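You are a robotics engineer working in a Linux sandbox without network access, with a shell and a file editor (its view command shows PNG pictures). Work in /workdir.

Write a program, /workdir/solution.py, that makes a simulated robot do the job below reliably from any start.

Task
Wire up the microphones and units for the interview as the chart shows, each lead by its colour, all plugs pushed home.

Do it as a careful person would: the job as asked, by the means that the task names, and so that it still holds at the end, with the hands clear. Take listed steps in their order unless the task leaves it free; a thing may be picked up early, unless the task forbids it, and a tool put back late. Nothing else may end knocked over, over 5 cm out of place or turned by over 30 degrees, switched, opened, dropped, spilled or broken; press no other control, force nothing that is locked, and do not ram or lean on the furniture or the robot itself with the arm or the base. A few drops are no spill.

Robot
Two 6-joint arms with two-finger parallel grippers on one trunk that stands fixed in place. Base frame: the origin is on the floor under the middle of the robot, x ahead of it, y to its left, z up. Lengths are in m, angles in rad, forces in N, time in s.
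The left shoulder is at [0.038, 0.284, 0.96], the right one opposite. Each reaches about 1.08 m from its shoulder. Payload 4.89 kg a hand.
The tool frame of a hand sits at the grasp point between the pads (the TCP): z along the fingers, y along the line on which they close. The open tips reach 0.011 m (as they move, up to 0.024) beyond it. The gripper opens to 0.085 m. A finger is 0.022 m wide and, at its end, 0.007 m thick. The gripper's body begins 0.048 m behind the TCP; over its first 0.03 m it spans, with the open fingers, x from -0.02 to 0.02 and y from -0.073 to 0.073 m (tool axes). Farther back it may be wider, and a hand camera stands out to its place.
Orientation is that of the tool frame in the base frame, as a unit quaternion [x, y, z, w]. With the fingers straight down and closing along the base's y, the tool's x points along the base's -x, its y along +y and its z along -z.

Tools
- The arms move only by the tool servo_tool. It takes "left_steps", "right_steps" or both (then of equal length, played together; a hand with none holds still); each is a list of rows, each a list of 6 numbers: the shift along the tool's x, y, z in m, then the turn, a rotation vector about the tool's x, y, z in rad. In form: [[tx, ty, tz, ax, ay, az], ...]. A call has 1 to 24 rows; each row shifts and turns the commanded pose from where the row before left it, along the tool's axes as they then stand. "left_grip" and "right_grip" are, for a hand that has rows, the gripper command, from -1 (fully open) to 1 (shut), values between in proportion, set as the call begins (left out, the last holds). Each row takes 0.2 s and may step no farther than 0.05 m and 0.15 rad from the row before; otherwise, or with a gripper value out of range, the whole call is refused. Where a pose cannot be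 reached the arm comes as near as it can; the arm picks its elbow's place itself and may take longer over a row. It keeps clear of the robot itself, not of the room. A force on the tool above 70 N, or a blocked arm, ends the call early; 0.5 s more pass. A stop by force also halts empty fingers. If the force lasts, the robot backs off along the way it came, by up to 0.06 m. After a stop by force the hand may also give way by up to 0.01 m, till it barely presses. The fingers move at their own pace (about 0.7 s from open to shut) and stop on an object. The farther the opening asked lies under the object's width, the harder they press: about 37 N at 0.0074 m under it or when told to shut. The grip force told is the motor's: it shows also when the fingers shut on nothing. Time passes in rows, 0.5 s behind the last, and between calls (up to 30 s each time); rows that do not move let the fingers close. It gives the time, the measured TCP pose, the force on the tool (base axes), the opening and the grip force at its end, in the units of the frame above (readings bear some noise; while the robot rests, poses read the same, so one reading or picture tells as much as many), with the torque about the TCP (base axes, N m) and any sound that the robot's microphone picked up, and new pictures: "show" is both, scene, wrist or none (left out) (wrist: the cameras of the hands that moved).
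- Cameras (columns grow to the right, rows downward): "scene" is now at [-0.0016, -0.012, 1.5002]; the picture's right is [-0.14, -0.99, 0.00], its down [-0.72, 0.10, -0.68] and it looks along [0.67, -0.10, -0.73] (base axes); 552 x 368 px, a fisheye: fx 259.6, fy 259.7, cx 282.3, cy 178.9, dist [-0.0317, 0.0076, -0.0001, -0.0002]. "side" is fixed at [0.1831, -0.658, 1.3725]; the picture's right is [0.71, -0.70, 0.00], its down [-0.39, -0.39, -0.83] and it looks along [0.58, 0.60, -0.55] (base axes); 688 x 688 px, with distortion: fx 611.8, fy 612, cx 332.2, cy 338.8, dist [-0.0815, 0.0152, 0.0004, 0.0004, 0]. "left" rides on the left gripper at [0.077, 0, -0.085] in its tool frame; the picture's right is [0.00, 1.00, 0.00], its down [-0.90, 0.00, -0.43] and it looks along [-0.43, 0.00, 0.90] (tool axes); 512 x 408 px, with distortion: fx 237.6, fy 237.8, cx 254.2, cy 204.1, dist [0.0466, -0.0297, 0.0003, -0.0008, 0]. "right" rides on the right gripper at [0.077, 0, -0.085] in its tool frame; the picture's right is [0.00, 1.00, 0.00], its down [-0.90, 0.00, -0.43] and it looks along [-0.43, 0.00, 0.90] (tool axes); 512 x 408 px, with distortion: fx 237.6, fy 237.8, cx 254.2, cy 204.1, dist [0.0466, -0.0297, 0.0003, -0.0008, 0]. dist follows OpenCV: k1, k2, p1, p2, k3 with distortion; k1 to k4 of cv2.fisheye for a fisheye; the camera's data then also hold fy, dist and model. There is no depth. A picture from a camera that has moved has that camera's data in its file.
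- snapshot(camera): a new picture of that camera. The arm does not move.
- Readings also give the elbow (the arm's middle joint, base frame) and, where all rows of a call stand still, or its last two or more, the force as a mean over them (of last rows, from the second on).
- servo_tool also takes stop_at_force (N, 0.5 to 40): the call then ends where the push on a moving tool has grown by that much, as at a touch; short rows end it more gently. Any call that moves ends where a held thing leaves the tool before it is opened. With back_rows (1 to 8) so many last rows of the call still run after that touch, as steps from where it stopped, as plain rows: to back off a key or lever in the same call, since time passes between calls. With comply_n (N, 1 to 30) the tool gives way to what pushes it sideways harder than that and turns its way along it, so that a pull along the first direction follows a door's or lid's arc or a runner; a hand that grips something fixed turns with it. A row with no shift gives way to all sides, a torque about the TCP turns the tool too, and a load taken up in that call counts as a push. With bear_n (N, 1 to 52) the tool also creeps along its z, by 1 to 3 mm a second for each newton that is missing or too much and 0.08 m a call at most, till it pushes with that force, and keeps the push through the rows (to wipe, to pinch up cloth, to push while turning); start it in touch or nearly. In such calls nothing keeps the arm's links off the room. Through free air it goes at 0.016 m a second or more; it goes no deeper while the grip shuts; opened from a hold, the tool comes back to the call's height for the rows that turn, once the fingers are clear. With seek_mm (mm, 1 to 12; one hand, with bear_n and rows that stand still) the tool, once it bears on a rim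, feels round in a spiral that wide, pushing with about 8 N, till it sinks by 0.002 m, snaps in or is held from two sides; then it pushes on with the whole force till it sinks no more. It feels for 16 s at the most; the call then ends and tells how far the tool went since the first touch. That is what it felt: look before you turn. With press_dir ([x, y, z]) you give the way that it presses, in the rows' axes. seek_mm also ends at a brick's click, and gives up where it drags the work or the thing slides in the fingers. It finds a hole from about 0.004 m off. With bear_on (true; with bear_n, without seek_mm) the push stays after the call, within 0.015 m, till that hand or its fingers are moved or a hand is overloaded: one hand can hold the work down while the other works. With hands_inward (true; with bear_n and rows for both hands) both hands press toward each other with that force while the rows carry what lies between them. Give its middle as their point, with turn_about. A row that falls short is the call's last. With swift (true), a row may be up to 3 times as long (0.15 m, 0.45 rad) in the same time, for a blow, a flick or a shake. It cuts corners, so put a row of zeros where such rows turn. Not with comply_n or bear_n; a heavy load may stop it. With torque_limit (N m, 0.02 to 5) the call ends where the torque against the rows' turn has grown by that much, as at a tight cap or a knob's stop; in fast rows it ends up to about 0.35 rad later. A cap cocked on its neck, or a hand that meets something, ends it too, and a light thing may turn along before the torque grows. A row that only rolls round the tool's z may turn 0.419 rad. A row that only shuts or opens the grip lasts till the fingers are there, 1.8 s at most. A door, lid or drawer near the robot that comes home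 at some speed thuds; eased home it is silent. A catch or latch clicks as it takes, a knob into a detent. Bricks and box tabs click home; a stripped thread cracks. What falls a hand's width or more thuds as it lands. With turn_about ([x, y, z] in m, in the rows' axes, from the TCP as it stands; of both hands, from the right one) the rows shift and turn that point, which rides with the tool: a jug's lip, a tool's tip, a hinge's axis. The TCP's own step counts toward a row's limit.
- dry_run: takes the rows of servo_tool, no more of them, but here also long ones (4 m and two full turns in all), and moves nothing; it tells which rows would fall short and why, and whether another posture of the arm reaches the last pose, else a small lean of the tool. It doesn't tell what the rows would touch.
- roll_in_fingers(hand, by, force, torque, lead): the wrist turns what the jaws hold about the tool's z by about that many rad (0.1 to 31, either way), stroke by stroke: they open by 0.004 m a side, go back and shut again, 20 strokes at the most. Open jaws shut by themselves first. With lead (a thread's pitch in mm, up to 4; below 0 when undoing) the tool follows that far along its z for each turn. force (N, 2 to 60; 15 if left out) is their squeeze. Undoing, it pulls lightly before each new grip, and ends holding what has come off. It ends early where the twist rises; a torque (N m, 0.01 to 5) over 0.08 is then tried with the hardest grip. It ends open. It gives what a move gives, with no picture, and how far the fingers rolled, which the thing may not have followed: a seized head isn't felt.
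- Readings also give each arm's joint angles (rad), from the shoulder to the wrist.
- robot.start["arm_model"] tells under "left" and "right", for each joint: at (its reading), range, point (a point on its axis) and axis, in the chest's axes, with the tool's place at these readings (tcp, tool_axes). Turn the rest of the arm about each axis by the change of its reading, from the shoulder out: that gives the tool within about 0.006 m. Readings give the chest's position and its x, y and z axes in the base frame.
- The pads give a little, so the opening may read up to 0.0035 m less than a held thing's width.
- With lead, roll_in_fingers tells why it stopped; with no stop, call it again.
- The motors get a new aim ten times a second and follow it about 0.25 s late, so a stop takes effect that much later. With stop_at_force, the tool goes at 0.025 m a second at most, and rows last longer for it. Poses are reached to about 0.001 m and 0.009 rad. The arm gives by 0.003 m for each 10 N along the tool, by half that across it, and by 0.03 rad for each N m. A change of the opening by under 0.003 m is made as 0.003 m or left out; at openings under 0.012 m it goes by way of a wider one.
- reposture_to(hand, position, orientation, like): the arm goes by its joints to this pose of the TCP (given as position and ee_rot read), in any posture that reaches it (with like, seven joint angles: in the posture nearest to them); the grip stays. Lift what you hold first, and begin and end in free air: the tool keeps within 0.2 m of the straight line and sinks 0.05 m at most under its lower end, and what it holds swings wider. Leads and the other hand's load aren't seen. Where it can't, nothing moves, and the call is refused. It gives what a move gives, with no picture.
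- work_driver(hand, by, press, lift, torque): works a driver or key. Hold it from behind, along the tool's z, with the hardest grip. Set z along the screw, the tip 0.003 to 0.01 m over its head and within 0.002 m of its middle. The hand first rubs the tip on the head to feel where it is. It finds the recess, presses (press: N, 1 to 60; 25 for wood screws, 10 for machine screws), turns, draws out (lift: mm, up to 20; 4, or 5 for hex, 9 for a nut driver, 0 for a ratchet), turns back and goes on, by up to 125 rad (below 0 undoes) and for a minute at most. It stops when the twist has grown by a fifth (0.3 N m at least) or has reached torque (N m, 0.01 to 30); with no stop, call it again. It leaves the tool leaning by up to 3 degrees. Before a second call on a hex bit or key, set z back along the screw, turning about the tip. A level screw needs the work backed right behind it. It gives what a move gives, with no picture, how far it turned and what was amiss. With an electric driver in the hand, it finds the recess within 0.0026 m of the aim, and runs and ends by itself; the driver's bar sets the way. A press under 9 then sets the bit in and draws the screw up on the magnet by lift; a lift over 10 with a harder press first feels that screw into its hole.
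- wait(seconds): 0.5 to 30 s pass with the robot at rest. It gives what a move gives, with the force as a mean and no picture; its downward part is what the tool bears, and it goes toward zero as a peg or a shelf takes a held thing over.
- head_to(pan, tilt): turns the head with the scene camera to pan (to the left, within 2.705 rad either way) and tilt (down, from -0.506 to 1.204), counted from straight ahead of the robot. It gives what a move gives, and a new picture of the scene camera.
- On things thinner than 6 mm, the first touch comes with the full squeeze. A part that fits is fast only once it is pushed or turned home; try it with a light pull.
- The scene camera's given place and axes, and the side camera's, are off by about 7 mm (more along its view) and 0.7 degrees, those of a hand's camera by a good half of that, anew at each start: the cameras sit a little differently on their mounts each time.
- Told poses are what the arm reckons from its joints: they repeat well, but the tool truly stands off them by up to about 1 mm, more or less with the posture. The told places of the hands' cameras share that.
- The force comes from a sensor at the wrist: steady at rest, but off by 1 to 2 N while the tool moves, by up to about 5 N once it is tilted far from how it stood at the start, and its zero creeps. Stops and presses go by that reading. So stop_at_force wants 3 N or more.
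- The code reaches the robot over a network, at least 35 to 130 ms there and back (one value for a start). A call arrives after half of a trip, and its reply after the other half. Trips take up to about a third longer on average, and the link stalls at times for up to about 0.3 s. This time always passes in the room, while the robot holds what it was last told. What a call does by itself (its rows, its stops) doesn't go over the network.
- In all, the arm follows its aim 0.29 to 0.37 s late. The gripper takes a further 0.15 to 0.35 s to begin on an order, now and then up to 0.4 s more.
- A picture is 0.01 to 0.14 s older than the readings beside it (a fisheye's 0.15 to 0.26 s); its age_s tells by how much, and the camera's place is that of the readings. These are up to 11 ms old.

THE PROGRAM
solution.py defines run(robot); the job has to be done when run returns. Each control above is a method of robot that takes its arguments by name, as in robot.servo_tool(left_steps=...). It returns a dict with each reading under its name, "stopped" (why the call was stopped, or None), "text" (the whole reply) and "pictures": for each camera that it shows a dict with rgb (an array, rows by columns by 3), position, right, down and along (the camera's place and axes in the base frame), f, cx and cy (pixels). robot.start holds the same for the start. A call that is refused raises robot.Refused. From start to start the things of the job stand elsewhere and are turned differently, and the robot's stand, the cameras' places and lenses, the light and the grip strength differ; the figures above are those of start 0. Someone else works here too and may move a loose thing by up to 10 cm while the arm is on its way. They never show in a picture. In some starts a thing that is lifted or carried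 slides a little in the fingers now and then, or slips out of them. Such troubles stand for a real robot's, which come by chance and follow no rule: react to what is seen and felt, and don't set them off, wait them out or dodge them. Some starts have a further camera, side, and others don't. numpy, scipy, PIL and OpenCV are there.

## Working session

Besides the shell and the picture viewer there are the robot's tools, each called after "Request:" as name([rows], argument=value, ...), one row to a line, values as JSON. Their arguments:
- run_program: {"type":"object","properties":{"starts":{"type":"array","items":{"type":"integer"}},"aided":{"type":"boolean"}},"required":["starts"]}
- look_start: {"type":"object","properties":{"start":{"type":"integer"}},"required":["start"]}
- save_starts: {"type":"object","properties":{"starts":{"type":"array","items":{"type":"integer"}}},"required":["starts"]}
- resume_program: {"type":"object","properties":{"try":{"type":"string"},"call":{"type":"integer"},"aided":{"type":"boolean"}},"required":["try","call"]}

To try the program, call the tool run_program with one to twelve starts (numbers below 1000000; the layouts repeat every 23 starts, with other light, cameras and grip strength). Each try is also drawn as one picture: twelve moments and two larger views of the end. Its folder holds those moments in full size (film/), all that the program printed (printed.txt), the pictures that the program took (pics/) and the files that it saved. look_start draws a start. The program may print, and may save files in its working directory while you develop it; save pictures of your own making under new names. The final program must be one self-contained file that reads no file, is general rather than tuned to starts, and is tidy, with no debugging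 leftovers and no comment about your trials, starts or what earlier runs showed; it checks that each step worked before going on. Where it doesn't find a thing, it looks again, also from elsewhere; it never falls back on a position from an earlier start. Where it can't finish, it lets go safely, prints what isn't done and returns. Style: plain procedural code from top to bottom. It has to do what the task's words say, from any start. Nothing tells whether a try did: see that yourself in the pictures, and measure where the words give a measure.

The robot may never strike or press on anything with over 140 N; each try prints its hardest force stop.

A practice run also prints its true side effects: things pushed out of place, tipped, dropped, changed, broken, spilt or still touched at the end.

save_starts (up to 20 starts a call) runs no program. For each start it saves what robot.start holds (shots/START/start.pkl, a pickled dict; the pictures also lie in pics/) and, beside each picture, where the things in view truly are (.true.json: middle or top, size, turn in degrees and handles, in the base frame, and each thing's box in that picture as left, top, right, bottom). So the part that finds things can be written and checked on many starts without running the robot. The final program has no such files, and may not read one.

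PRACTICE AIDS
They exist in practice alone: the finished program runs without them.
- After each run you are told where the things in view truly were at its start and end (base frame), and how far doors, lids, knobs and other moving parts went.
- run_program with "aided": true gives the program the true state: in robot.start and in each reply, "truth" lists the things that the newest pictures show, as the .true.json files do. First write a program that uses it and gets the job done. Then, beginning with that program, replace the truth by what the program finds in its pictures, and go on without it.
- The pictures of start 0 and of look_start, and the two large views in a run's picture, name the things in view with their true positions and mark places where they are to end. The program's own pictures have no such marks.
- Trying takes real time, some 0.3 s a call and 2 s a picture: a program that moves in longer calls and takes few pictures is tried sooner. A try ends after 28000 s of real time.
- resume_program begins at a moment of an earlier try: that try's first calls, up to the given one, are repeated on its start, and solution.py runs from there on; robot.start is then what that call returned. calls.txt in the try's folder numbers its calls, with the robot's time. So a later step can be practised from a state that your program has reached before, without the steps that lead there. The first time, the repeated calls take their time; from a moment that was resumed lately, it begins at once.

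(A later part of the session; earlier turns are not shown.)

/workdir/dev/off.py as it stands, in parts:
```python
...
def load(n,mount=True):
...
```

```bash
cd /workdir; cat src/s3_boxes.py src/s4_plugs.py
```

```text
# ---------------------------------------------------------------- boxes, sockets and calibration

BOX_COLOURS = {"mixer": "slate", "recorder": "red", "link": "teal"}
LABEL_SIZES = {"IN": (0.007, 0.010), "OUT": (0.007, 0.021), "PHONES": (0.006, 0.033), "RETURN": (0.006, 0.033)}
LABEL_AHEAD = 0.021


def socket_radius(box, label):
    return 0.0085 if box in MICROPHONES or label.startswith("MIC") else 0.0036


def top_height(hand):
    return world["top"].get(hand, 0.74 + BOX_HEIGHT)


def box_features(view):
    """Channels to match boxes on: dark body, bright fine print, and each box colour."""
    if "features" not in view:
        low = tones(view)["low"]
        plain = cv2.morphologyEx(low, cv2.MORPH_OPEN, np.ones((9, 9), np.uint8))
        body = ramp(plain, -0.3, -0.7)
        marks = ramp(low - plain, 0.1, 0.7) * ramp(plain, -0.3, -0.5) * ramp(tones(view)["saturation"], 0.6, 0.45)
        view["features"] = [body, marks] + [colour_map(view, colour) for colour in BOX_COLOURS.values()]
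    return view["features"]


def box_patterns(box, cell):
    """What the box's top looks like from above: weights for its outline and inside, and its print."""
    hx, hy = half_size(box)
    x, y = level_grid((-hx - 0.008, hx + 0.008), (-hy - 0.008, hy + 0.008), 0, cell).transpose(2, 0, 1)[:2]
    inside = ((np.abs(x) < hx) & (np.abs(y) < hy)).astype(np.float32)
    around = (1 - inside) * (x > -hx)
    marks = np.zeros_like(inside)
    for label, (sx, sy) in SOCKETS[box].items():
        high, wide = LABEL_SIZES.get(label, (0.007, 0.026))
        marks[(np.abs(x - sx + LABEL_AHEAD) < high / 2) & (np.abs(y - sy) < wide / 2)] = 1
        marks[np.abs(np.hypot(x - sx, y - sy) - socket_radius(box, label)) < 0.0007] = 0.5
    marks = cv2.GaussianBlur(marks, (0, 0), 0.001 / cell)
    core = inside * (np.abs(x) < hx - 0.004) * (np.abs(y) < hy - 0.004)
    marks = (marks - marks[core > 0].mean()) * core
    return inside / inside.sum(), (around / around.sum()).astype(np.float32), core, marks / np.linalg.norm(marks)


def box_candidates(views, box, centre, reach, yaws, count=1, cell=0.0015):
    """The best places (score, x, y, yaw) for a box within reach = (x, y) of the centre."""
    span = np.hypot(*half_size(box)) + 0.01 + np.asarray(reach)
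    grid = level_grid((centre[0] - span[0], centre[0] + span[0]), (centre[1] - span[1], centre[1] + span[1]), 0, cell)
    total, seen = 0, 0
    for view in views:
        pixels = project(view, grid + top_height(view["hand"]) * UP)
        free = sample(view["free"], pixels)[..., None]
        total, seen = total + free * np.dstack([sample(f, pixels) for f in box_features(view)]), seen + free
    body, marks, *colours = (total / np.maximum(seen, 0.5)).transpose(2, 0, 1).astype(np.float32)
    seen = np.minimum(seen[..., 0], 1)
    colours = dict(zip(BOX_COLOURS, colours))
    tint = colours.pop(box) if box in BOX_COLOURS else body - colours["recorder"] - colours["link"]
    marks = cv2.GaussianBlur(marks, (0, 0), 0.001 / cell)
    patterns = box_patterns(box, cell)
    rows, columns = patterns[0].shape
    size = int(np.hypot(rows, columns)) | 1
    scores = []
    for yaw in yaws:
        warp = cv2.getRotationMatrix2D((columns / 2, rows / 2), np.degrees(yaw), 1)
        warp[:, 2] += [size // 2 - columns / 2, size // 2 - rows / 2]
        inside, around, core, printed = (cv2.warpAffine(p, warp, (size, size)) for p in patterns)
        outline = cv2.filter2D(body, -1, inside) + cv2.filter2D(seen - body, -1, around)
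        spread = cv2.filter2D(marks ** 2, -1, core) - cv2.filter2D(marks, -1, core) ** 2 / core.sum()
        fit = cv2.filter2D(marks, -1, printed) / np.sqrt(np.maximum(spread, 0) + 0.5)
        scores.append(0.25 * outline + 0.25 * cv2.filter2D(tint, -1, inside) + 0.5 * fit)
    best, which = np.max(scores, 0), np.argmax(scores, 0)
    best[(np.abs(grid[..., :2] - centre[:2]) > reach).any(-1)] = -1
    found = []
    for _ in range(count):
        i = np.unravel_index(best.argmax(), best.shape)
        found.append((float(best[i]), grid[i][0], grid[i][1], yaws[which[i]]))
        best[np.linalg.norm(grid - grid[i], axis=-1) < 0.06] = -1
    return found


def peak(scores):
    """The place of an array's maximum, to a fraction of a cell; None if it lies on the border."""
    i, j = np.unravel_index(scores.argmax(), scores.shape)
    if not (0 < i < scores.shape[0] - 1 and 0 < j < scores.shape[1] - 1):
        return None
    lines = scores[i - 1:i + 2, j], scores[i, j - 1:j + 2]
    return np.array([i, j]) + [0.5 * (a - c) / min(a + c - 2 * b, -1e-9) for a, b, c in lines]


def match_print(views, mount, z):
    """Follow patches of the mixer's labels from view to view: their points and (point, view, pixel) rows."""
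    cell, place = 0.0005, world["boxes"]["mixer"]
    local = level_grid((-0.015, 0.056), (-0.16, 0.16), 0, cell)[..., :2]
    plans, frees = [], []
    for view in views:
        pixels = project(view, on_box(place, local, z), mount)
        low = sample(tones(view)["low"], pixels)
        plans.append(cv2.GaussianBlur(low, (0, 0), 1.0) - cv2.GaussianBlur(low, (0, 0), 8))
        frees.append(cv2.blur(sample(view["free"], pixels), (29, 25)) > 0.99)
    points, rows, far = [], [], 26 if not mount.any() else 6
    for x, y in MIXER_SOCKETS.values():
        for side in (-0.007, 0.007):
            i, j = np.round((local[0, 0] - [x - LABEL_AHEAD, y + side]) / cell).astype(int)
            first = next((k for k in range(len(views)) if frees[k][i, j]), None)
            matches = []
            for k, plan in enumerate(plans if first is not None else []):
                scores = cv2.matchTemplate(plan[i - 16 - far:i + 17 + far, j - 16 - far:j + 17 + far],
                                           plans[first][i - 16:i + 17, j - 16:j + 17], cv2.TM_CCOEFF_NORMED)
                at = peak(scores)
                if at is not None and scores.max() > 0.8 and frees[k][i + int(at[0]) - far, j + int(at[1]) - far]:
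                    spot = on_box(place, local[i, j] - (at - far) * cell, z)
                    matches.append((len(points), k, *project(views[k], spot, mount)))
            if len(matches) >= 3:
                rows += matches
                points.append(on_box(place, local[i, j], z))
    return np.array(points), np.array(rows)


def calibrate(hand, views):
    """Find the camera's mount and the height of the box tops from views of the mixer's labels."""
    mount, z = np.zeros(6), top_height(hand)
    for _ in range(3):
        points, rows = match_print(views, mount, z)
        if len(points) < 6 or len(rows) < 28:
            return False
        index, seen_in = rows[:, 0].astype(int), rows[:, 1].astype(int)

        def errors(v):
            spots = np.c_[v[7:].reshape(-1, 2), np.full(len(points), v[6])]
            off = [project(view, spots[index[seen_in == k]], v[:6]) - rows[seen_in == k, 2:]
                   for k, view in enumerate(views)]
            return np.r_[np.concatenate(off).ravel(), v[:3] * 20, v[3:6] * 10]

        fit = least_squares(errors, np.r_[mount, z, points[:, :2].ravel()], loss="soft_l1", f_scale=0.4, x_scale=0.001)
        mount, z = fit.x[:6], fit.x[6]
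    note("calibration", hand, mount * 1000, z, len(points), len(rows), np.median(np.abs(fit.fun)))  # DEV
    if np.median(np.abs(fit.fun)) > 0.4:
        return False
    world["mount"][hand], world["top"][hand] = mount, z
    return True


def locate_socket(view, socket, place):
    """The middle of a socket on a box that stands near the place, by its round rim: (point, clearness)."""
    box, label = socket
    cell, reach, radius = 0.00025, 0.007, socket_radius(box, label)
    (x, y), z = SOCKETS[box][label], top_height(view["hand"])
    half = int((radius + 0.003) / cell)
    span = reach + (half + 0.5) * cell
    grid = on_box(place, level_grid((x - span, x + span), (y - span, y + span), 0, cell)[..., :2], z)
    plan = sample(np.log(view["rgb"].astype(np.float32).mean(-1) + 15), project(view, grid))
    distance = np.hypot(*np.mgrid[-half:half + 1, -half:half + 1]) * cell - radius
    rim = np.exp(-(distance / 0.0006) ** 2 / 2)
    near = (np.abs(distance) < 0.0028).astype(np.float32)
    patterns = []
    for pattern in (near, near * np.tanh(distance / 0.0006), near * rim):
        for earlier in patterns:
            pattern = pattern - earlier * (pattern * earlier).sum()
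        patterns.append((pattern / np.linalg.norm(pattern)).astype(np.float32))
    level, step, ridge = (cv2.matchTemplate(plan, pattern, cv2.TM_CCORR) for pattern in patterns)
    spread = np.maximum(cv2.matchTemplate(plan ** 2, near, cv2.TM_CCORR) - level ** 2, 1e-6)
    round_part = step ** 2 + np.maximum(ridge, 0) ** 2
    at = peak(round_part / np.sqrt(spread))
    if at is None:
        return None, 0.0
    i, j = np.round(at).astype(int)
    point = grid[0, 0] + (at[0] + half) * (grid[1, 0] - grid[0, 0]) + (at[1] + half) * (grid[0, 1] - grid[0, 0])
    return point, float(round_part[i, j] / spread[i, j])



def align_sockets(views, place):
    """Of the mixer's place and those one socket to either side, the one at which most sockets show."""
    places = [(*on_box(place, (0, shift), 0)[:2], place[2]) for shift in (0, -0.044, 0.044)]
    return max(places, key=lambda there: sum(locate_socket(view, ("mixer", label), there)[1]
                                             for view in views for label in MIXER_LABELS))

# ---------------------------------------------------------------- plugs

# Seen from close by, the shiny nose of a microphone plug seems to lie this much nearer to the camera than it does.
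GLOSS_BIAS = {"mic": np.array([0, 0.0004, 0.02, 0]), "jack": np.zeros(4)}


def table_height(hand):
    return top_height(hand) - BOX_HEIGHT


def search(score, start, spread, rounds=10, tries=160):
    """Maximise a score that takes many parameter rows at once, by narrowing a random cloud."""
    best, cloud = np.array(start, float), np.diag(np.asarray(spread, float))
    middle, top = best, -np.inf
    for _ in range(rounds):
        rows = middle + world["random"].standard_normal((tries, len(cloud))) @ cloud
        rows[0], rows[1] = best, middle
        values = score(rows)
        order = np.argsort(-values)[:tries // 8]
        best, top = rows[order[0]], float(values[order[0]])
        cloud = (rows[order] - middle) / np.sqrt(len(order))
        middle = rows[order].mean(0)
    return best, top


def plug_pixels(view, shoulders, directions, spots):
    """Pixels of spots (along the axis, across the view, toward the camera) on many plug poses."""
    across = unit(np.cross(directions, shoulders - camera(view)[0]))
    facing = np.cross(directions, across)
    return project(view, shoulders[:, None] + spots @ np.stack([directions, across, facing], 1))


def skin(alongs, radius, angles):
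    return np.array([[t, radius * np.sin(a), radius * np.cos(a)] for t in alongs for a in angles])


def colour_score(views, colour, kind, shoulders, directions):
    """How well plug poses agree with the colours in the views: near 1 for a clear plug."""
    radius, barrel = PLUGS[kind]["radius"], PLUGS[kind]["barrel"]
    stations, tail = np.linspace(-barrel + 0.002, -RING - 0.002, 5), -barrel - CONE
    parts = [(colour, 1.0, skin(stations, radius, (-0.85, 0, 0.85))),
             (colour, -0.7, skin(stations, radius + 0.002, (-np.pi / 2, np.pi / 2))),
             (colour, -0.1 if colour == "white" else -0.35, skin((-RING + 0.002, -0.002), radius, (-0.8, 0, 0.8))),
             (colour, -0.3, skin((tail + 0.002, tail + 0.005), radius - 0.001, (-np.pi / 2, np.pi / 2))),
             ("black", 0.4, skin((tail + 0.002, tail + 0.005, tail + 0.008), 0.0035, (-0.4, 0.4))),
             (colour, 0.15, skin((tail - 0.002, tail - 0.005), CORD_RADIUS, (0,)))]
    spots = np.concatenate([part[2] for part in parts])
    weights = np.concatenate([np.full(len(part[2]), part[1] / len(part[2])) for part in parts]) / 1.4
    black = np.concatenate([np.full(len(part[2]), part[0] == "black") for part in parts])
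    total, seen = 0, 0
    for view in views:
        pixels = plug_pixels(view, shoulders, directions, spots)
        free = sample(view["free"], pixels)
        values = np.where(black, sample(colour_map(view, "black"), pixels), sample(colour_map(view, colour), pixels))
        total, seen = total + (values * free) @ weights, seen + free.mean(1)
    return total / np.maximum(seen, min(len(views), 1.3))


def plug_outline(kind):
    """Edges of a plug: for each, its spots, the way across it, and its weight."""
    radius, barrel, nose, nose_radius = PLUGS[kind].values()
    edges = []
    for t0, t1, r0, r1, weight in ((0.004, nose - 0.002, nose_radius, nose_radius, 0.7),
                                   (-0.012, -0.001, radius, radius, 1.0), (0.001 - barrel, -0.014, radius, radius, 1.0),
                                   (0.001 - barrel - CONE, -0.004 - barrel, 0.0033, 0.0043, 0.5)):
        for side in (-1, 1):
            edges.append((np.linspace([t0, side * r0, 0], [t1, side * r1, 0], 8), [0, 1, 0], weight))
    for t, r, weight in ((nose, nose_radius, 1.5), (0, radius, 0.7), (-RING, radius, 1.0), (-barrel, radius, 1.0),
                         (-barrel - CONE, 0.003, 1.0)):
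        edges.append((skin((t,), r, np.linspace(-0.9, 0.9, 8)), [1, 0, 0], weight))
    return edges


def edge_score(views, kind, shoulders, directions):
    """How much contrast lies along the edges of plug poses, whatever its colour: from 0 to 1."""
    edges = plug_outline(kind)
    spots = np.concatenate([e[0] + side * 0.0005 * np.array(e[1]) for side in (-1, 1) for e in edges])
    weights = np.array([e[2] for e in edges]) / sum(e[2] for e in edges)
    total = 0
    for view in views:
        if "shades" not in view:
            view["shades"] = np.log(cv2.GaussianBlur(view["rgb"].astype(np.float32), (0, 0), 0.7) + 15)
        pixels = plug_pixels(view, shoulders, directions, spots)
        shades = sample(view["shades"], pixels).reshape(len(shoulders), 2, len(edges), 8, 3)
        change = shades[:, 0] - shades[:, 1]
        change *= sample(view["free"], pixels).reshape(len(shoulders), 2, len(edges), 8, 1).min(1)
        contrast = np.linalg.norm(change.reshape(len(shoulders), len(edges), 2, 4, 3).mean(3), axis=-1)
        total = total + (contrast / (contrast + 0.25)).mean(-1) @ weights
    return total / len(views)


def fit_plug(views, colour, kind, shoulder, direction):
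    """Settle a plug's pose on the views; one that lies flat on the table or on a box is told as such."""
    radius, hand = PLUGS[kind]["radius"], views[0]["hand"]

    def poses(rows):
        directions = heading(rows[:, 3], rows[:, 4])
        return rows[:, :3] + MIDDLE * directions, directions

    def rough(rows):
        return colour_score(views, colour, kind, *poses(rows))

    def fine(rows):
        return rough(rows) + edge_score(views, kind, *poses(rows))

    start = np.r_[shoulder - MIDDLE * direction, yaw_of(direction), -np.arcsin(direction[2])]
    spread = np.array([0.003, 0.003, 0.003, 0.15, 0.2])
    best = search(rough, start, spread, rounds=7)[0]
    best, value = search(fine, best, spread * 0.4)
    floor = min((table_height(hand), top_height(hand)), key=lambda z: abs(z + radius - best[2]))
    sight = best[:3] - camera(views[-1])[0]
    level = np.r_[best[:3] + sight * (floor + radius - best[2]) / sight[2], best[3], 0]
    level, level_value = search(fine, level, [0.001, 0.001, 0, 0.04, 0], rounds=7)
    flat = level_value > value - 0.03
    row = (level if flat else best)[None]
    (shoulder,), (direction,) = poses(row)
    return {"colour": colour, "kind": kind, "shoulder": shoulder, "direction": direction, "flat": flat,
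            "score": float(rough(row)[0])}


def rays(view, pixels):
    lens = np.array([[view["focal"][0], 0, view["centre"][0]], [0, view["focal"][1], view["centre"][1]], [0, 0, 1]])
    flat = cv2.undistortPoints(np.array(pixels, float).reshape(-1, 1, 2), lens, view["dist"]).reshape(-1, 2)
    return np.c_[flat, np.ones(len(flat))] @ camera(view)[1].T


def barrel_middle(plug):
    return plug["shoulder"] - plug["direction"] * MIDDLE


def socket_point(hand, socket):
    box, label = socket
    return on_box(world["boxes"][box], SOCKETS[box][label], top_height(hand))


def seated_plugs(hand):
    return [{"colour": colour, "kind": kind, "shoulder": socket_point(hand, socket), "direction": -UP}
            for colour, kind, _, sockets in CHART for socket in sockets if socket in world["seated"]]


def plug_rods(plug):
    """A plug as rods (end, end, radius)."""
    size, shoulder, direction = PLUGS[plug["kind"]], plug["shoulder"], plug["direction"]
    rear, nose = shoulder - direction * size["barrel"], size["nose"] - size["nose_radius"]
    return [(shoulder - direction * 0.005, rear + direction * 0.005, size["radius"]),
            (shoulder, shoulder + direction * nose, size["nose_radius"]),
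            (rear, rear - direction * CONE, min(size["radius"], 0.004))]


def without(view, rods, margin):
    """The view with the pixels of these rods counted as hidden."""
    place, axes = camera(view)
    free = view["free"].copy()
    for a, b, radius in rods:
        depth = ((a + b) / 2 - place) @ axes[:, 2]
        if depth > 0.03:
            ends = np.round(project(view, [a, b])).astype(int).tolist()
            cv2.line(free, *ends, 0, int(2 * (radius + margin) * view["focal"][0] / depth) + 1)
    return {**view, "free": free}


def times_seen(views, points):
    return sum(sample(view["free"], project(view, points)) for view in views)


def find_plugs(views, colour, kind, most=2):
    """The loose plugs of a colour that the views show, the clearest first."""
    radius, hand = PLUGS[kind]["radius"], views[0]["hand"]
    for view in views:
        colour_map(view, colour), colour_map(view, "black")
    seated = [rod for plug in seated_plugs(hand) if plug["colour"] == colour for rod in plug_rods(plug)]
    views = [without(view, seated, 0.005) for view in views]
    yaws, dips, heights = (a.ravel() for a in np.meshgrid(
        np.radians(np.arange(0, 360, 12)), (0, 0.6, 1.2, -0.5), table_height(hand) + radius + np.arange(8) * 0.0088))
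    guesses = []
    for view in views:
        place = camera(view)[0]
        size = radius * view["focal"][0] / (place[2] - table_height(hand))
        share = colour_map(view, colour) * view["free"]
        blobs = cv2.GaussianBlur(share, (0, 0), 0.8 * size) - 0.7 * cv2.GaussianBlur(share, (0, 0), 2.5 * size)
        for _ in range(8):
            _, strength, _, pixel = cv2.minMaxLoc(blobs)
            if strength < 0.15:
                break
            cv2.circle(blobs, pixel, int(2 * size), 0, -1)
            ray = rays(view, pixel)[0]
            directions = heading(yaws, dips)
            shoulders = place + np.outer((heights - place[2]) / ray[2], ray) + MIDDLE * directions
            values = colour_score(views, colour, kind, shoulders, directions)
            values -= 0.05 * (dips != 0) + 0.05 * (heights > heights.min())
            values -= room_distance(shoulders) < 0
            if ray[2] < -0.2:
                guesses.append((values.max(), shoulders[values.argmax()], directions[values.argmax()]))
    plugs, tried = [], []
    for value, shoulder, direction in sorted(guesses, key=lambda guess: -guess[0]):
        spot = shoulder - direction * MIDDLE
        if value < 0.25 or len(tried) >= most + 3:
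            break
        if any(np.linalg.norm(spot - other) < 0.011 for other in tried):
            continue
        tried.append(spot)
        plug = fit_plug(views, colour, kind, shoulder, direction)
        if plug["score"] > 0.6 and times_seen(views, barrel_middle(plug)[None])[0] + plug["flat"] > 1.5:
            plugs.append(plug)
    distinct = []
    for plug in sorted(plugs, key=lambda plug: -plug["score"] - 0.03 * plug["flat"]):
        sights = [unit([barrel_middle(p) - camera(view)[0] for p in [plug] + distinct]) for view in views]
        if all(np.linalg.norm(sight[1:] - sight[0], axis=-1).min(initial=1) > 3 * radius for sight in sights):
            distinct.append(plug)
    return distinct[:most]


def stands_in(views, colour, kind, socket):
    """Whether any of the views shows a plug of the colour standing upright in the socket."""
    point = socket_point(views[0]["hand"], socket)
    shoulders = point + block(*[np.linspace(-0.004, 0.004, 9)] * 2, (-0.001, 0.001))
    scores = [colour_score([view], colour, kind, shoulders, np.tile(-UP, (len(shoulders), 1))).max() for view in views]
    note("stands in", socket, np.round(scores, 2))  # DEV
    return max(scores) > 0.45


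def clutter(views, points):
    """How surely a lead lies at each of the points, from 0 to 1: it must show there in nearly every view."""
    colours = [colour for colour, _, hand, _ in CHART if hand == views[0]["hand"] or colour == "purple"]
    total, seen = 0, 0
    for view in views:
        pixels = project(view, points)
        free = sample(view["free"], pixels)[..., None]
        shares = [sample(cv2.dilate(colour_map(view, colour), np.ones((2, 2))), pixels) for colour in colours]
        total, seen = total + free * np.stack(shares, -1), seen + free
    return ramp((total / np.maximum(seen, 2)).max(-1), 0.5, 0.8)


def trace_cord(views, plug, steps=22, stride=0.008):
    """Points along the cord behind a plug, as far as the views show it."""
    lowest = table_height(views[0]["hand"]) + CORD_RADIUS
    tail = plug["shoulder"] - plug["direction"] * (PLUGS[plug["kind"]]["barrel"] + CONE)
    paths, ways, totals, shown = tail[None, None], -plug["direction"][None], np.zeros(1), np.ones((1, 1))
    for _ in range(steps):
        parent = np.arange(3000) % len(paths)
        points = paths[parent, -1] + stride * unit(ways[parent] + 0.25 * world["random"].standard_normal((3000, 3)))
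        points[:, 2] = np.maximum(points[:, 2], lowest)
        onward = unit(points - paths[parent, -1])
        total, seen = 0, 0
        for view in views:
            pixels = project(view, np.stack([points, points - onward * stride / 2], 1))
            free = sample(view["free"], pixels)
            share = sample(cv2.GaussianBlur(colour_map(view, plug["colour"]), (0, 0), 1.0), pixels)
            total, seen = total + (share * free).mean(1), seen + free.mean(1)
        values = total / np.maximum(seen, 2)
        scores = totals[parent] + values - 0.4 * np.linalg.norm(onward - ways[parent], axis=-1) ** 2
        order = np.argsort(-scores)
        _, firsts = np.unique(np.round(points[order] / 0.001), axis=0, return_index=True)
        keep = order[np.sort(firsts)[:150]]
        paths = np.concatenate([paths[parent[keep]], points[keep, None]], 1)
        ways, totals, shown = onward[keep], scores[keep], np.c_[shown[parent[keep]], values[keep]]
    lost = np.convolve(shown[0], np.ones(3) / 3, "same") < 0.3
    return paths[0, :lost.argmax()] if lost.any() else paths[0]


def moved_in_hand(held, changes):
    """A held plug after it slid along itself, toward the camera, tipped in the pads and shifted sideways."""
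    shoulder, direction = held
    above = np.array([direction[2], 0, -direction[0]])
    along, up, tip, side = np.asarray(changes).T[..., None]
    tipped = np.cos(tip) * direction + np.sin(tip) * above
    return shoulder + (along - GRIP) * direction + up * above + side * [0, 1, 0] + GRIP * tipped, tipped


def marks_score(view, kind, shoulders, directions):
    """How sharply the cross edges and the tip of a plug that is close to the camera show at these poses."""
    radius, barrel, nose, nose_radius = PLUGS[kind].values()
    if "roots" not in view:
        view["roots"] = np.sqrt(cv2.GaussianBlur(view["rgb"].astype(np.float32), (0, 0), 0.6) + 5)

    def change(spots, way=(0.0005, 0, 0)):
        ahead, behind = (sample(view["roots"], plug_pixels(view, shoulders, directions, spots + side * np.array(way)))
                         for side in (1, -1))
        return (ahead - behind).mean(1)

    def arc(along, size, width=0.8):
        return skin((along,), size, np.linspace(-width, width, 7))

    def strength(changes):
        return np.linalg.norm(changes, axis=-1)

    if kind == "mic":
        tip, ring = arc(nose - 0.0006, nose_radius, 0.6), arc(0.0002 - RING, radius)
    else:
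        tip = np.array([[nose + 0.0012 - 250 * y * y, y, 0] for y in np.linspace(-0.0016, 0.0016, 7)])
        ring = arc(-0.0005 - RING, radius)
    end = change(tip)
    beside = [change(tip * [1, 0.4, 1] + [0, side * (1.3 * nose_radius + 0.0015), 0]) for side in (-1, 1)]
    parts = [(1.0, -change(arc(-barrel - CONE, CORD_RADIUS, 0.7)).sum(-1) / 1.5),
             (0.5, change(arc(-barrel, radius)).sum(-1) / 1.5),
             (0.3, -change(arc(0.0015 - barrel, radius)).sum(-1) / 1.5),
             (1.0, strength(change(ring))),
             (1.2, np.minimum(strength(end), (strength(end - beside[0]) + strength(end - beside[1])) / 2))]
    for side in (-1, 1):
        for start, stop, size in ((0.003, nose - 0.003, nose_radius), (-0.008, -0.001, radius)):
            flank = np.linspace([start, side * size, 0], [stop, side * size, 0], 7)
            parts.append((0.25, strength(change(flank, (0, 0.0005, 0)))))
    return sum(weight * np.maximum(value, 0) / (np.abs(value) + 3) for weight, value in parts) / 2.5


def measure_held(views, kind, held):
    """How the plug now sits in the fingers, given how it was thought to; None if it is not seen there."""
    def score(changes):
        shoulders, directions = moved_in_hand(held, changes)
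        fit = np.mean([marks_score(view, kind, view["tool"][0] + shoulders @ view["tool"][1].T,
                                   directions @ view["tool"][1].T) for view in views], 0)
        return fit - 0.02 * np.log1p((changes / [0.003, 0.0012, 0.09, 0.001]) ** 2).sum(1)

    spreads = (0.001, 0.0005, 0.03, 0.0003), (0.003, 0.001, 0.1, 0.0005), (0.007, 0.002, 0.15, 0.0005)
    changes, value = max((search(score, np.zeros(4), spread, 9, 300) for spread in spreads), key=lambda fit: fit[1])
    note("in hand", np.round(changes * [1000, 1000, 57.3, 1000], 1), round(value, 2))  # DEV
    return moved_in_hand(held, changes - GLOSS_BIAS[kind]) if value > 0.45 else None
```

```bash
cd /workdir; cat dev/w1.py; python3 dev/w1.py 2>&1 | tail -30; ls dev
```

```text
from off import *
rows=[]
for f in sorted(glob.glob('/workdir/runs/01[12]_start*/log.pkl')):
    L=pickle.load(open(f,'rb')); run=f.split('/')[3]; prev=0
    for i,(n,kw,r) in enumerate(L):
        for hand in SIDE:
            if hand+'_steps' not in kw: continue
            world['reading']=r; p,R=measured_pose(hand); q,w,ok=arm_joints(hand,p,R)
            m=__import__('re').search(r'arm so far: (\d+)',r['text']); press=int(m.group(1)) if m else 0
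            rows.append((w[:,2].min(),run,i,hand,w,np.degrees(np.arccos(-R[2,2])),press-prev,r[hand+'_elbow'])); prev=max(prev,press)
rows.sort(key=lambda r:r[0])
seen={}
for z,run,i,hand,w,pitch,press,el in rows:
    if press>0 or (seen.get((run,hand),0)<1 and z<0.86): print(run,i,hand,'pitch %.0f'%pitch,'press',press,w.round(3).tolist(),el)
    seen[run,hand]=seen.get((run,hand),0)+1
012_start53 258 right pitch 68 press 0 [[0.73, -0.441, 0.9], [0.693, -0.433, 0.808], [0.662, -0.563, 0.808]] [0.4421, -0.5039, 1.126]
011_start8 163 right pitch 67 press 0 [[0.647, -0.245, 0.904], [0.608, -0.248, 0.812], [0.618, -0.382, 0.812]] [0.435, -0.3868, 1.1581]
012_start47 176 right pitch 67 press 0 [[0.67, -0.206, 0.906], [0.631, -0.211, 0.815], [0.648, -0.344, 0.815]] [0.4388, -0.3642, 1.145]
012_start62 193 right pitch 67 press 47 [[0.679, -0.258, 0.908], [0.641, -0.26, 0.815], [0.647, -0.394, 0.815]] [0.44, -0.3958, 1.1489]
012_start62 192 right pitch 67 press 32 [[0.679, -0.258, 0.908], [0.64, -0.26, 0.815], [0.646, -0.394, 0.815]] [0.4399, -0.396, 1.1482]
012_start50 245 right pitch 67 press 0 [[0.686, -0.449, 0.908], [0.646, -0.438, 0.817], [0.612, -0.568, 0.817]] [0.4261, -0.5111, 1.157]
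012_start60 264 right pitch 66 press 0 [[0.726, -0.5, 0.91], [0.687, -0.487, 0.82], [0.645, -0.614, 0.82]] [0.4289, -0.5348, 1.137]
011_start1 164 right pitch 65 press 0 [[0.673, -0.206, 0.916], [0.631, -0.211, 0.825], [0.649, -0.344, 0.825]] [0.4349, -0.3649, 1.1529]
012_start47 59 left pitch 65 press 0 [[0.657, 0.12, 0.918], [0.614, 0.132, 0.828], [0.649, 0.261, 0.828]] [0.427, 0.3141, 1.1471]
012_start66 304 right pitch 64 press 0 [[0.647, -0.11, 0.918], [0.603, -0.123, 0.829], [0.641, -0.251, 0.829]] [0.4231, -0.307, 1.149]
012_start56 46 left pitch 63 press 0 [[0.684, 0.277, 0.918], [0.634, 0.278, 0.831], [0.636, 0.412, 0.831]] [0.4319, 0.4078, 1.1652]
011_start7 27 left pitch 67 press 0 [[0.693, 0.289, 0.923], [0.648, 0.288, 0.834], [0.647, 0.422, 0.834]] [0.4341, 0.415, 1.1619]
011_start16 167 right pitch 62 press 0 [[0.689, -0.256, 0.928], [0.641, -0.258, 0.84], [0.648, -0.392, 0.84]] [0.4311, -0.3959, 1.1662]
012_start56 196 right pitch 60 press 0 [[0.675, -0.241, 0.933], [0.625, -0.245, 0.847], [0.634, -0.379, 0.847]] [0.4239, -0.387, 1.1769]
012_start49 179 right pitch 61 press 0 [[0.708, -0.191, 0.934], [0.659, -0.198, 0.847], [0.679, -0.331, 0.847]] [0.4349, -0.359, 1.1512]
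012_start60 47 left pitch 60 press 0 [[0.664, 0.104, 0.934], [0.615, 0.118, 0.848], [0.653, 0.247, 0.848]] [0.4199, 0.307, 1.1562]
011_start3 190 right pitch 60 press 0 [[0.711, -0.191, 0.935], [0.661, -0.199, 0.849], [0.68, -0.331, 0.849]] [0.434, -0.359, 1.1522]
011_start9 171 right pitch 60 press 0 [[0.705, -0.193, 0.935], [0.655, -0.201, 0.849], [0.674, -0.333, 0.849]] [0.4321, -0.3602, 1.156]
011_start16 27 left pitch 60 press 0 [[0.665, 0.149, 0.936], [0.615, 0.16, 0.85], [0.644, 0.291, 0.85]] [0.4198, 0.3331, 1.1679]
012_start50 37 left pitch 59 press 0 [[0.665, 0.161, 0.938], [0.614, 0.171, 0.852], [0.641, 0.302, 0.852]] [0.419, 0.34, 1.173]
011_start9 28 left pitch 59 press 0 [[0.668, 0.198, 0.938], [0.617, 0.205, 0.853], [0.636, 0.338, 0.853]] [0.4199, 0.362, 1.1782]
011_start5 207 right pitch 60 press 0 [[0.65, -0.07, 0.938], [0.601, -0.087, 0.853], [0.645, -0.213, 0.853]] [0.412, -0.2879, 1.158]
012_start51 38 left pitch 59 press 0 [[0.661, 0.159, 0.939], [0.61, 0.17, 0.853], [0.637, 0.301, 0.853]] [0.418, 0.3391, 1.1752]
012_start49 36 left pitch 59 press 0 [[0.668, 0.204, 0.94], [0.617, 0.21, 0.854], [0.635, 0.343, 0.854]] [0.4189, 0.3651, 1.1811]
012_start53 36 left pitch 59 press 0 [[0.674, 0.166, 0.94], [0.622, 0.176, 0.855], [0.648, 0.307, 0.855]] [0.42, 0.3441, 1.172]
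011_start3 27 left pitch 59 press 0 [[0.669, 0.204, 0.941], [0.617, 0.211, 0.855], [0.635, 0.344, 0.855]] [0.4188, 0.3659, 1.181]
011_start5 28 left pitch 59 press 0 [[0.662, 0.161, 0.942], [0.611, 0.171, 0.857], [0.638, 0.303, 0.857]] [0.4161, 0.3399, 1.1769]
012_start46 274 right pitch 58 press 0 [[0.707, -0.432, 0.942], [0.655, -0.42, 0.858], [0.625, -0.55, 0.858]] [0.414, -0.494, 1.183]
011_start14 38 left pitch 58 press 0 [[0.668, 0.104, 0.943], [0.616, 0.119, 0.859], [0.654, 0.248, 0.859]] [0.4158, 0.309, 1.1639]
011_start5 318 right pitch 8 press 68 [[0.611, 0.008, 1.119], [0.522, -0.037, 1.107], [0.583, -0.156, 1.107]] [0.2779, -0.302, 1.3059]
a1.py
a2.py
a3.py
a4.py
ba0.py
base.py
build.py
c1.py
cam0.py
cl.py
dbg.py
e1.py
e2.py
e3.py
e4.py
e5.py
e6.py
ed.py
g1.py
g2.py
g3.py
g4.py
h0.py
h1.py
h2.py
h3.py
k1.py
k2.py
m1.py
m2.py
mm.py
mont.py
ns.py
off.py
p1.py
p2.py
pv.py
rl.py
st.py
t1.py
t10.py
t11.py
t12.py
t2.py
t3.py
t4.py
t5.py
t6.py
t7.py
t8.py
t9.py
w1.py
```

```bash
cd /workdir; python3 dev/ns.py 012 | sed 's/<[0-9]* stands in[^>]*>//g' | grep -o "plan [^>]*" | head -200 | awk '{print}' | cut -c1-160 | head -30; cat dev/ns.py; cat dev/st.py
```

```text
# compact notes: one line per attempt.  usage: ns.py RUN [starts...] [from=colour]
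import sys,re,glob
run=sys.argv[1]; args=[a for a in sys.argv[2:] if not a.startswith('from=')]
frm=[a[5:] for a in sys.argv[2:] if a.startswith('from=')]
ss=args or sorted((f.split('start')[1] for f in glob.glob(f'/workdir/runs/{run}_start*')),key=int)
for s in ss:
    print('=====',s); cur=None; on=not frm
    out=[]
    for l in open(f'/workdir/runs/{run}_start{s}/notes.txt'):
        m=re.match(r'\[(\d+) (\d+)s\] (.*)',l.strip())
        if not m: continue
        c,t,x=m.groups()
        if x.startswith('---'):
            if frm and frm[0] in x: on=True
            if on: out.append(f'{c} {x.split()[1]}:')
            continue
        if not out: continue
        if x.startswith('plugs'): out[-1]+=' seen '+','.join(re.findall(r'(?:flat|AIR) ([\d.]+)',x))
        elif x.startswith('close look'):
            mm=re.search(r"(?:jack|mic) \[(.*?)\] yaw (-?\d+) dip (-?\d+) (\w+) ([\d.]+)",x)
            out[-1]+=' close '+(' '.join(mm.group(1).split())+f' y{mm.group(2)} d{mm.group(3)} {mm.group(4)[0]} {mm.group(5)}' if mm else 'None')
        elif x.startswith('plan'): out[-1]+=' |'+re.sub(r"[()',]|depth |gap |cost ",'',x[4:]).replace('lean ','L').replace('roll ','R')
        elif x.startswith('touch'): out[-1]+=' |t'+x.split()[1]
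        elif x.startswith('grip'): out[-1]+=' g'+str(round(float(x.split()[1])*1000,1))
        elif x.startswith('in hand'): out[-1]+=' ih'+re.sub(r'\s+',' ',x[7:]).replace('[ ','[')
        elif x.startswith('socket'): out[-1]+=' yaw'+x.split('yaw ')[1].split()[0]+' c'+x.split()[-1]
        elif x.startswith('try'): out[-1]+=' try'+x.split()[4]
        elif x.startswith('push'):
            if x.endswith('True'): out[-1]+=' SNAP'+x.split()[1]
            else: out[-1]+=' .'
        elif x.startswith('FELL'): out[-1]+=f' SHORT@{c}'+('!'+re.search(r'stopped in row \d+ \(.*?\): (.{0,60})',x).group(1) if 'stopped in' in x else '')
        else: out[-1]+=f' <{c} '+x[:110]+'>'
    print('\n'.join(out))
import sys,re,glob,collections,numpy as np
run=sys.argv[1]
G=collections.defaultdict(list);T=collections.defaultdict(collections.Counter);C=collections.defaultdict(list);IH=collections.defaultdict(list);S=collections.defaultdict(list)
for f in sorted(glob.glob(f'/workdir/runs/{run}_start*/notes.txt')):
    kind=None;last=None;ih=None
    for l in open(f):
        x=l.split('] ',1)[-1]
        if x.startswith('---'): col=x.split()[1]; kind='mic' if col in('red','yellow','green') else 'jack'
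        elif x.startswith('grip'): G[kind].append(round(float(x.split()[1])*1000,1))
        elif x.startswith('close look') and 'None' not in x: C[col].append(float(re.search(r'(?:flat|AIR) ([\d.]+)',x).group(1)))
        elif x.startswith('in hand'): ih=[float(v) for v in re.findall(r'-?\d+\.\d*',x)]
        elif x.startswith('socket'): S[kind].append(float(x.split()[-1]))
        elif x.startswith('try'):
            w=x.split()
            if float(w[4])>2.5: T[kind][(w[1],w[2])]+=1; IH[kind,w[1],w[2]].append(ih)
for k in G: print(k,sorted(collections.Counter(G[k]).items())); print(T[k]); print('socket',np.round(np.percentile(S[k],[0,5,25,50]),2))
for k in C: print(k,np.round(np.sort(C[k])[:6],2),np.median(C[k]))
for k in IH: print(k,len(IH[k]),np.round(np.mean(IH[k],0),2),np.round(np.std(IH[k],0),2))
```

```bash
cd /workdir; grep -h "\] plan" runs/012_start*/notes.txt | grep -o "lean [0-9-]*" | sort | uniq -c; for s in 47 50 53 56 60 62 66; do grep -H -E "\] plan.*lean (24|31)" runs/012_start$s/notes.txt | cut -c1-200; done; python3 dev/ns.py 012 66 from=blue | sed 's/<[0-9]* stands in[^>]*>//g'
```

```text
      9 lean 24
      9 lean 31
     13 lean 38
    139 lean 45
      2 lean 52
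runs/012_start47/notes.txt:[44 108s] plan ('mixer', 'MIC 1') lean 24 roll 13 depth 4.1 gap 29.4 cost 1.11 2.23
runs/012_start47/notes.txt:[160 328s] plan ('amp', 'IN') lean 24 roll -7 depth 3.7 gap 23.8 cost 0.75 1.9
runs/012_start50/notes.txt:[22 70s] plan ('host', 'OUT') lean 31 roll 13 depth 4.5 gap 29.4 cost 0.87 1.76
runs/012_start50/notes.txt:[230 484s] plan ('link', 'RETURN') lean 24 roll -7 depth 3.8 gap 19.8 cost 1.00 2.15
runs/012_start53/notes.txt:[22 70s] plan ('host', 'OUT') lean 31 roll 13 depth 4.5 gap 29.4 cost 0.91 1.81
runs/012_start53/notes.txt:[241 501s] plan ('link', 'RETURN') lean 24 roll -7 depth 3.8 gap 19.8 cost 1.42 2.57
runs/012_start53/notes.txt:[323 672s] plan ('recorder', 'IN') lean 24 roll 0 depth 9.0 gap 19.8 cost 0.89 2.04
runs/012_start56/notes.txt:[22 69s] plan ('host', 'OUT') lean 24 roll 13 depth 4.4 gap 25.4 cost 1.21 2.34
runs/012_start56/notes.txt:[181 374s] plan ('amp', 'IN') lean 31 roll 0 depth 6.2 gap 23.8 cost 0.72 1.64
runs/012_start60/notes.txt:[30 69s] plan ('host', 'OUT') lean 31 roll 13 depth 4.5 gap 29.4 cost 0.87 1.76
runs/012_start60/notes.txt:[248 470s] plan ('link', 'RETURN') lean 24 roll 0 depth 6.2 gap 23.8 cost 0.10 1.25
runs/012_start62/notes.txt:[176 362s] plan ('amp', 'IN') lean 24 roll 0 depth 6.2 gap 23.8 cost 0.10 1.25
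runs/012_start62/notes.txt:[257 512s] plan ('link', 'RETURN') lean 31 roll 0 depth 6.2 gap 23.8 cost 0.00 0.92
runs/012_start66/notes.txt:[287 647s] plan ('mixer', 'PHONES') lean 24 roll 0 depth 6.0 gap 19.8 cost 0.67 1.82
===== 66
157 blue: seen 1.07,1.06 close 0.844 -0.292 0.748 y68 d-0 f 1.08 <161 PINCH None ('jack [ 0.844 -0.292  0.748] yaw 68 dip -0 flat 1.08', 'lean 20 roll -7 depth 4.2 gap 19.8 flip co> |t5.5
166 blue: seen 1.07,1.07 close 0.844 -0.291 0.749 y70 d-6 A 1.09 <170 PINCH None ('cord [ 0.806 -0.402  0.743] yaw 83 dip 0 flat 0.00', 'lean 20 roll 0 depth 1.4 gap 18.5 cost 0.56> |t-0.7 g3.2 <177 resting [ 0.712 -0.402  0.748] 90 0.32>
182 blue: seen 0.96 close 0.754 -0.394 0.749 y78 d2 A 1.00 <190 PINCH lean 45 roll 0 depth 8.6 gap 23.8 CROWDED cost 4.00 ('cord [ 0.723 -0.497  0.749] yaw 72 dip 1 AIR 0.00'> |t-1.0 g3.2 <198 resting [ 0.682 -0.497  0.748] 90 0.22>
203 blue: seen 1.01,0.86 close 0.7 -0.526 0.748 y81 d-0 f 0.87 | amp IN L45 R0 6.1 23.8 CROWDED 4.35 4.7 |t4.2
212 blue: seen 1.11,1.00 close 0.679 -0.506 0.748 y99 d-0 f 1.03 | amp IN L45 R0 6.1 23.8 CROWDED 5.07 5.42 |t3.8
221 blue: seen 1.10,1.00 close 0.708 -0.527 0.748 y72 d-0 f 1.01 | amp IN L45 R0 6.1 23.8 CROWDED 4.71 5.07 |t1.3 g14.0 ih [-1.1 0.7 4.8 0.4] 0.68 yaw0 c0.85 try-0.5 try-0.4 try-0.5 try6.4 . . SNAP15 
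253 blue: seen 1.02 close 0.914 -0.319 0.782 y37 d-1 A 0.76 <261 PINCH None None>
261 blue: seen 1.01 close 0.915 -0.319 0.781 y38 d-0 A 0.76 <265 PINCH None None>
265 blue: seen 1.03 close 0.898 -0.338 0.769 y-82 d63 A 1.00 <271 PINCH None ('jack [ 0.898 -0.338  0.769] yaw -82 dip 63 AIR 1.00', 'lean 20 roll 7 depth 5.0 gap 19.8 flip cos> g14.0 <278 resting [ 0.712 -0.418  0.748] 270 0.65>
283 blue: seen 1.08 close 0.704 -0.413 0.748 y-122 d0 f 1.10 | mixer PHONES L24 R0 6.0 19.8 0.67 1.82 |t-0.8 g13.6 ih [-0.8 1. -4.1 0.3] 1.05 yaw0 c0.74 try5.8 . . . SNAP18 
308 purple: seen 1.10,1.10 close 0.686 -0.071 0.748 y102 d-0 f 1.10 | mixer RETURN L45 R0 6.1 23.8 0.00 0.35 |t-0.7 g14.0 ih [-1.7 0.3 0.2 1.6] 0.88 yaw0 c0.93 try5.1 . . . . SNAP21 
333 purple: seen 1.02 close 0.717 -0.069 0.748 y133 d-0 f 1.04 <337 PINCH None ('jack [ 0.717 -0.069  0.748] yaw 133 dip -0 flat 1.04', 'lean -20 roll 0 depth 6.2 gap 23.8 cost 0> |t-1.1 g14.0 <345 resting [ 0.682 -0.069  0.748] 90 0.35>
350 purple: seen 1.01 close 0.67 -0.077 0.753 y127 d-13 A 1.03 | link RETURN L38 R0 5.7 23.8 0.27 0.93 |t-0.8 g14.0 ih [-1.8 1.2 -1.1 0.1] 0.88 yaw0 c0.92 try6.2 . . . SNAP18 
374 orange: seen 1.10,1.10 close 0.693 -0.301 0.748 y70 d-0 f 1.10 | link IN L45 R0 6.1 23.8 0.00 0.35 |t-0.7 g14.0 ih [-0.9 0.1 1.3 0.3] 0.81 yaw0 c0.95 try5.7 . . . SNAP18 
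398 orange: seen 1.03 close 0.723 -0.403 0.748 y132 d8 A 1.08 | recorder OUT L45 R0 9.0 23.8 0.31 0.66 |t-0.9 g14.0 ih [-1.6 0.2 1.1 1.5] 1.04 yaw0 c0.87 try5.5 . . . . SNAP21 
423 white: seen 1.08,1.06 close 0.754 -0.29 0.748 y95 d-0 f 1.05 | recorder IN L45 R0 6.1 23.8 0.00 0.35 |t-0.8 g14.0 ih [-0. 0.5 1. 0.3] 0.98 yaw0 c0.96 try6.3 . . . SNAP18 
448 white: seen 1.01 close 0.706 -0.307 0.748 y132 d6 A 1.05 | mixer MAIN L45 R0 8.6 23.8 0.00 0.35 |t-0.9 g14.0 ih [-1.8 0.7 -0.7 0.8] 1.1 yaw0 c0.91 try6.7 . . SNAP15                             
```

```bash
cd /workdir; ls runs/012_start62 runs/012_start62/film; sed -n 185,200p runs/012_start62/calls.txt | cut -c1-250; python3 - <<'E'
import pickle
L=pickle.load(open('/workdir/runs/012_start62/log.pkl','rb'))
for i in (191,192,193,194):
    print(i,L[i][2]['text'].split('head pan')[1][:600]); print(L[i][2]['right_force'],L[i][2]['right_position'],L[i][2]['right_elbow'])
E
```

```text
runs/012_start62:
calls.txt
dumps.pkl
film
film.png
log.pkl
notes.txt
pics
printed.txt
solution.py

runs/012_start62/film:
00_0s.png
01_39s.png
02_64s.png
03_102s.png
04_128s.png
05_181s.png
06_224s.png
07_315s.png
08_391s.png
09_544s.png
10_640s.png
11_742s.png
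185 378.9 s servo_tool
186 380.2 s servo_tool
187 381.8 s servo_tool
188 383.4 s servo_tool
189 385.1 s servo_tool
190 386.6 s servo_tool
191 387.9 s servo_tool
192 389.4 s servo_tool
193 390.7 s servo_tool
194 392.0 s servo_tool
195 393.1 s servo_tool
196 395.0 s servo_tool
197 396.5 s servo_tool
198 398.0 s servo_tool
199 399.1 s servo_tool
200 401.0 s servo_tool
191 , tilt: [0.024, 0.998]
[1.7, 0.1, 18.4] [0.9018, -0.2577, 0.8176] [0.4389, -0.396, 1.151]
192 , tilt: [0.024, 0.998]
hardest press of base, trunk or arm so far: 32 N
[-1.6, 0.1, 16.7] [0.9018, -0.2579, 0.8144] [0.4399, -0.396, 1.1482]
193 , tilt: [0.024, 0.998]
hardest press of base, trunk or arm so far: 79 N
stops so far: 1
stopped in row 3 (right hand): the arm was blocked (forearm on something outside); the commanded pose is now the measured one
[-3.5, -3.4, 4.5] [0.9025, -0.2575, 0.8143] [0.44, -0.3958, 1.1489]
194 , tilt: [0.024, 0.998]
hardest press of base, trunk or arm so far: 79 N
stops so far: 1
[-1.4, 0.1, 7.4] [0.9029, -0.2574, 0.8146] [0.4391, -0.3958, 1.1521]
```

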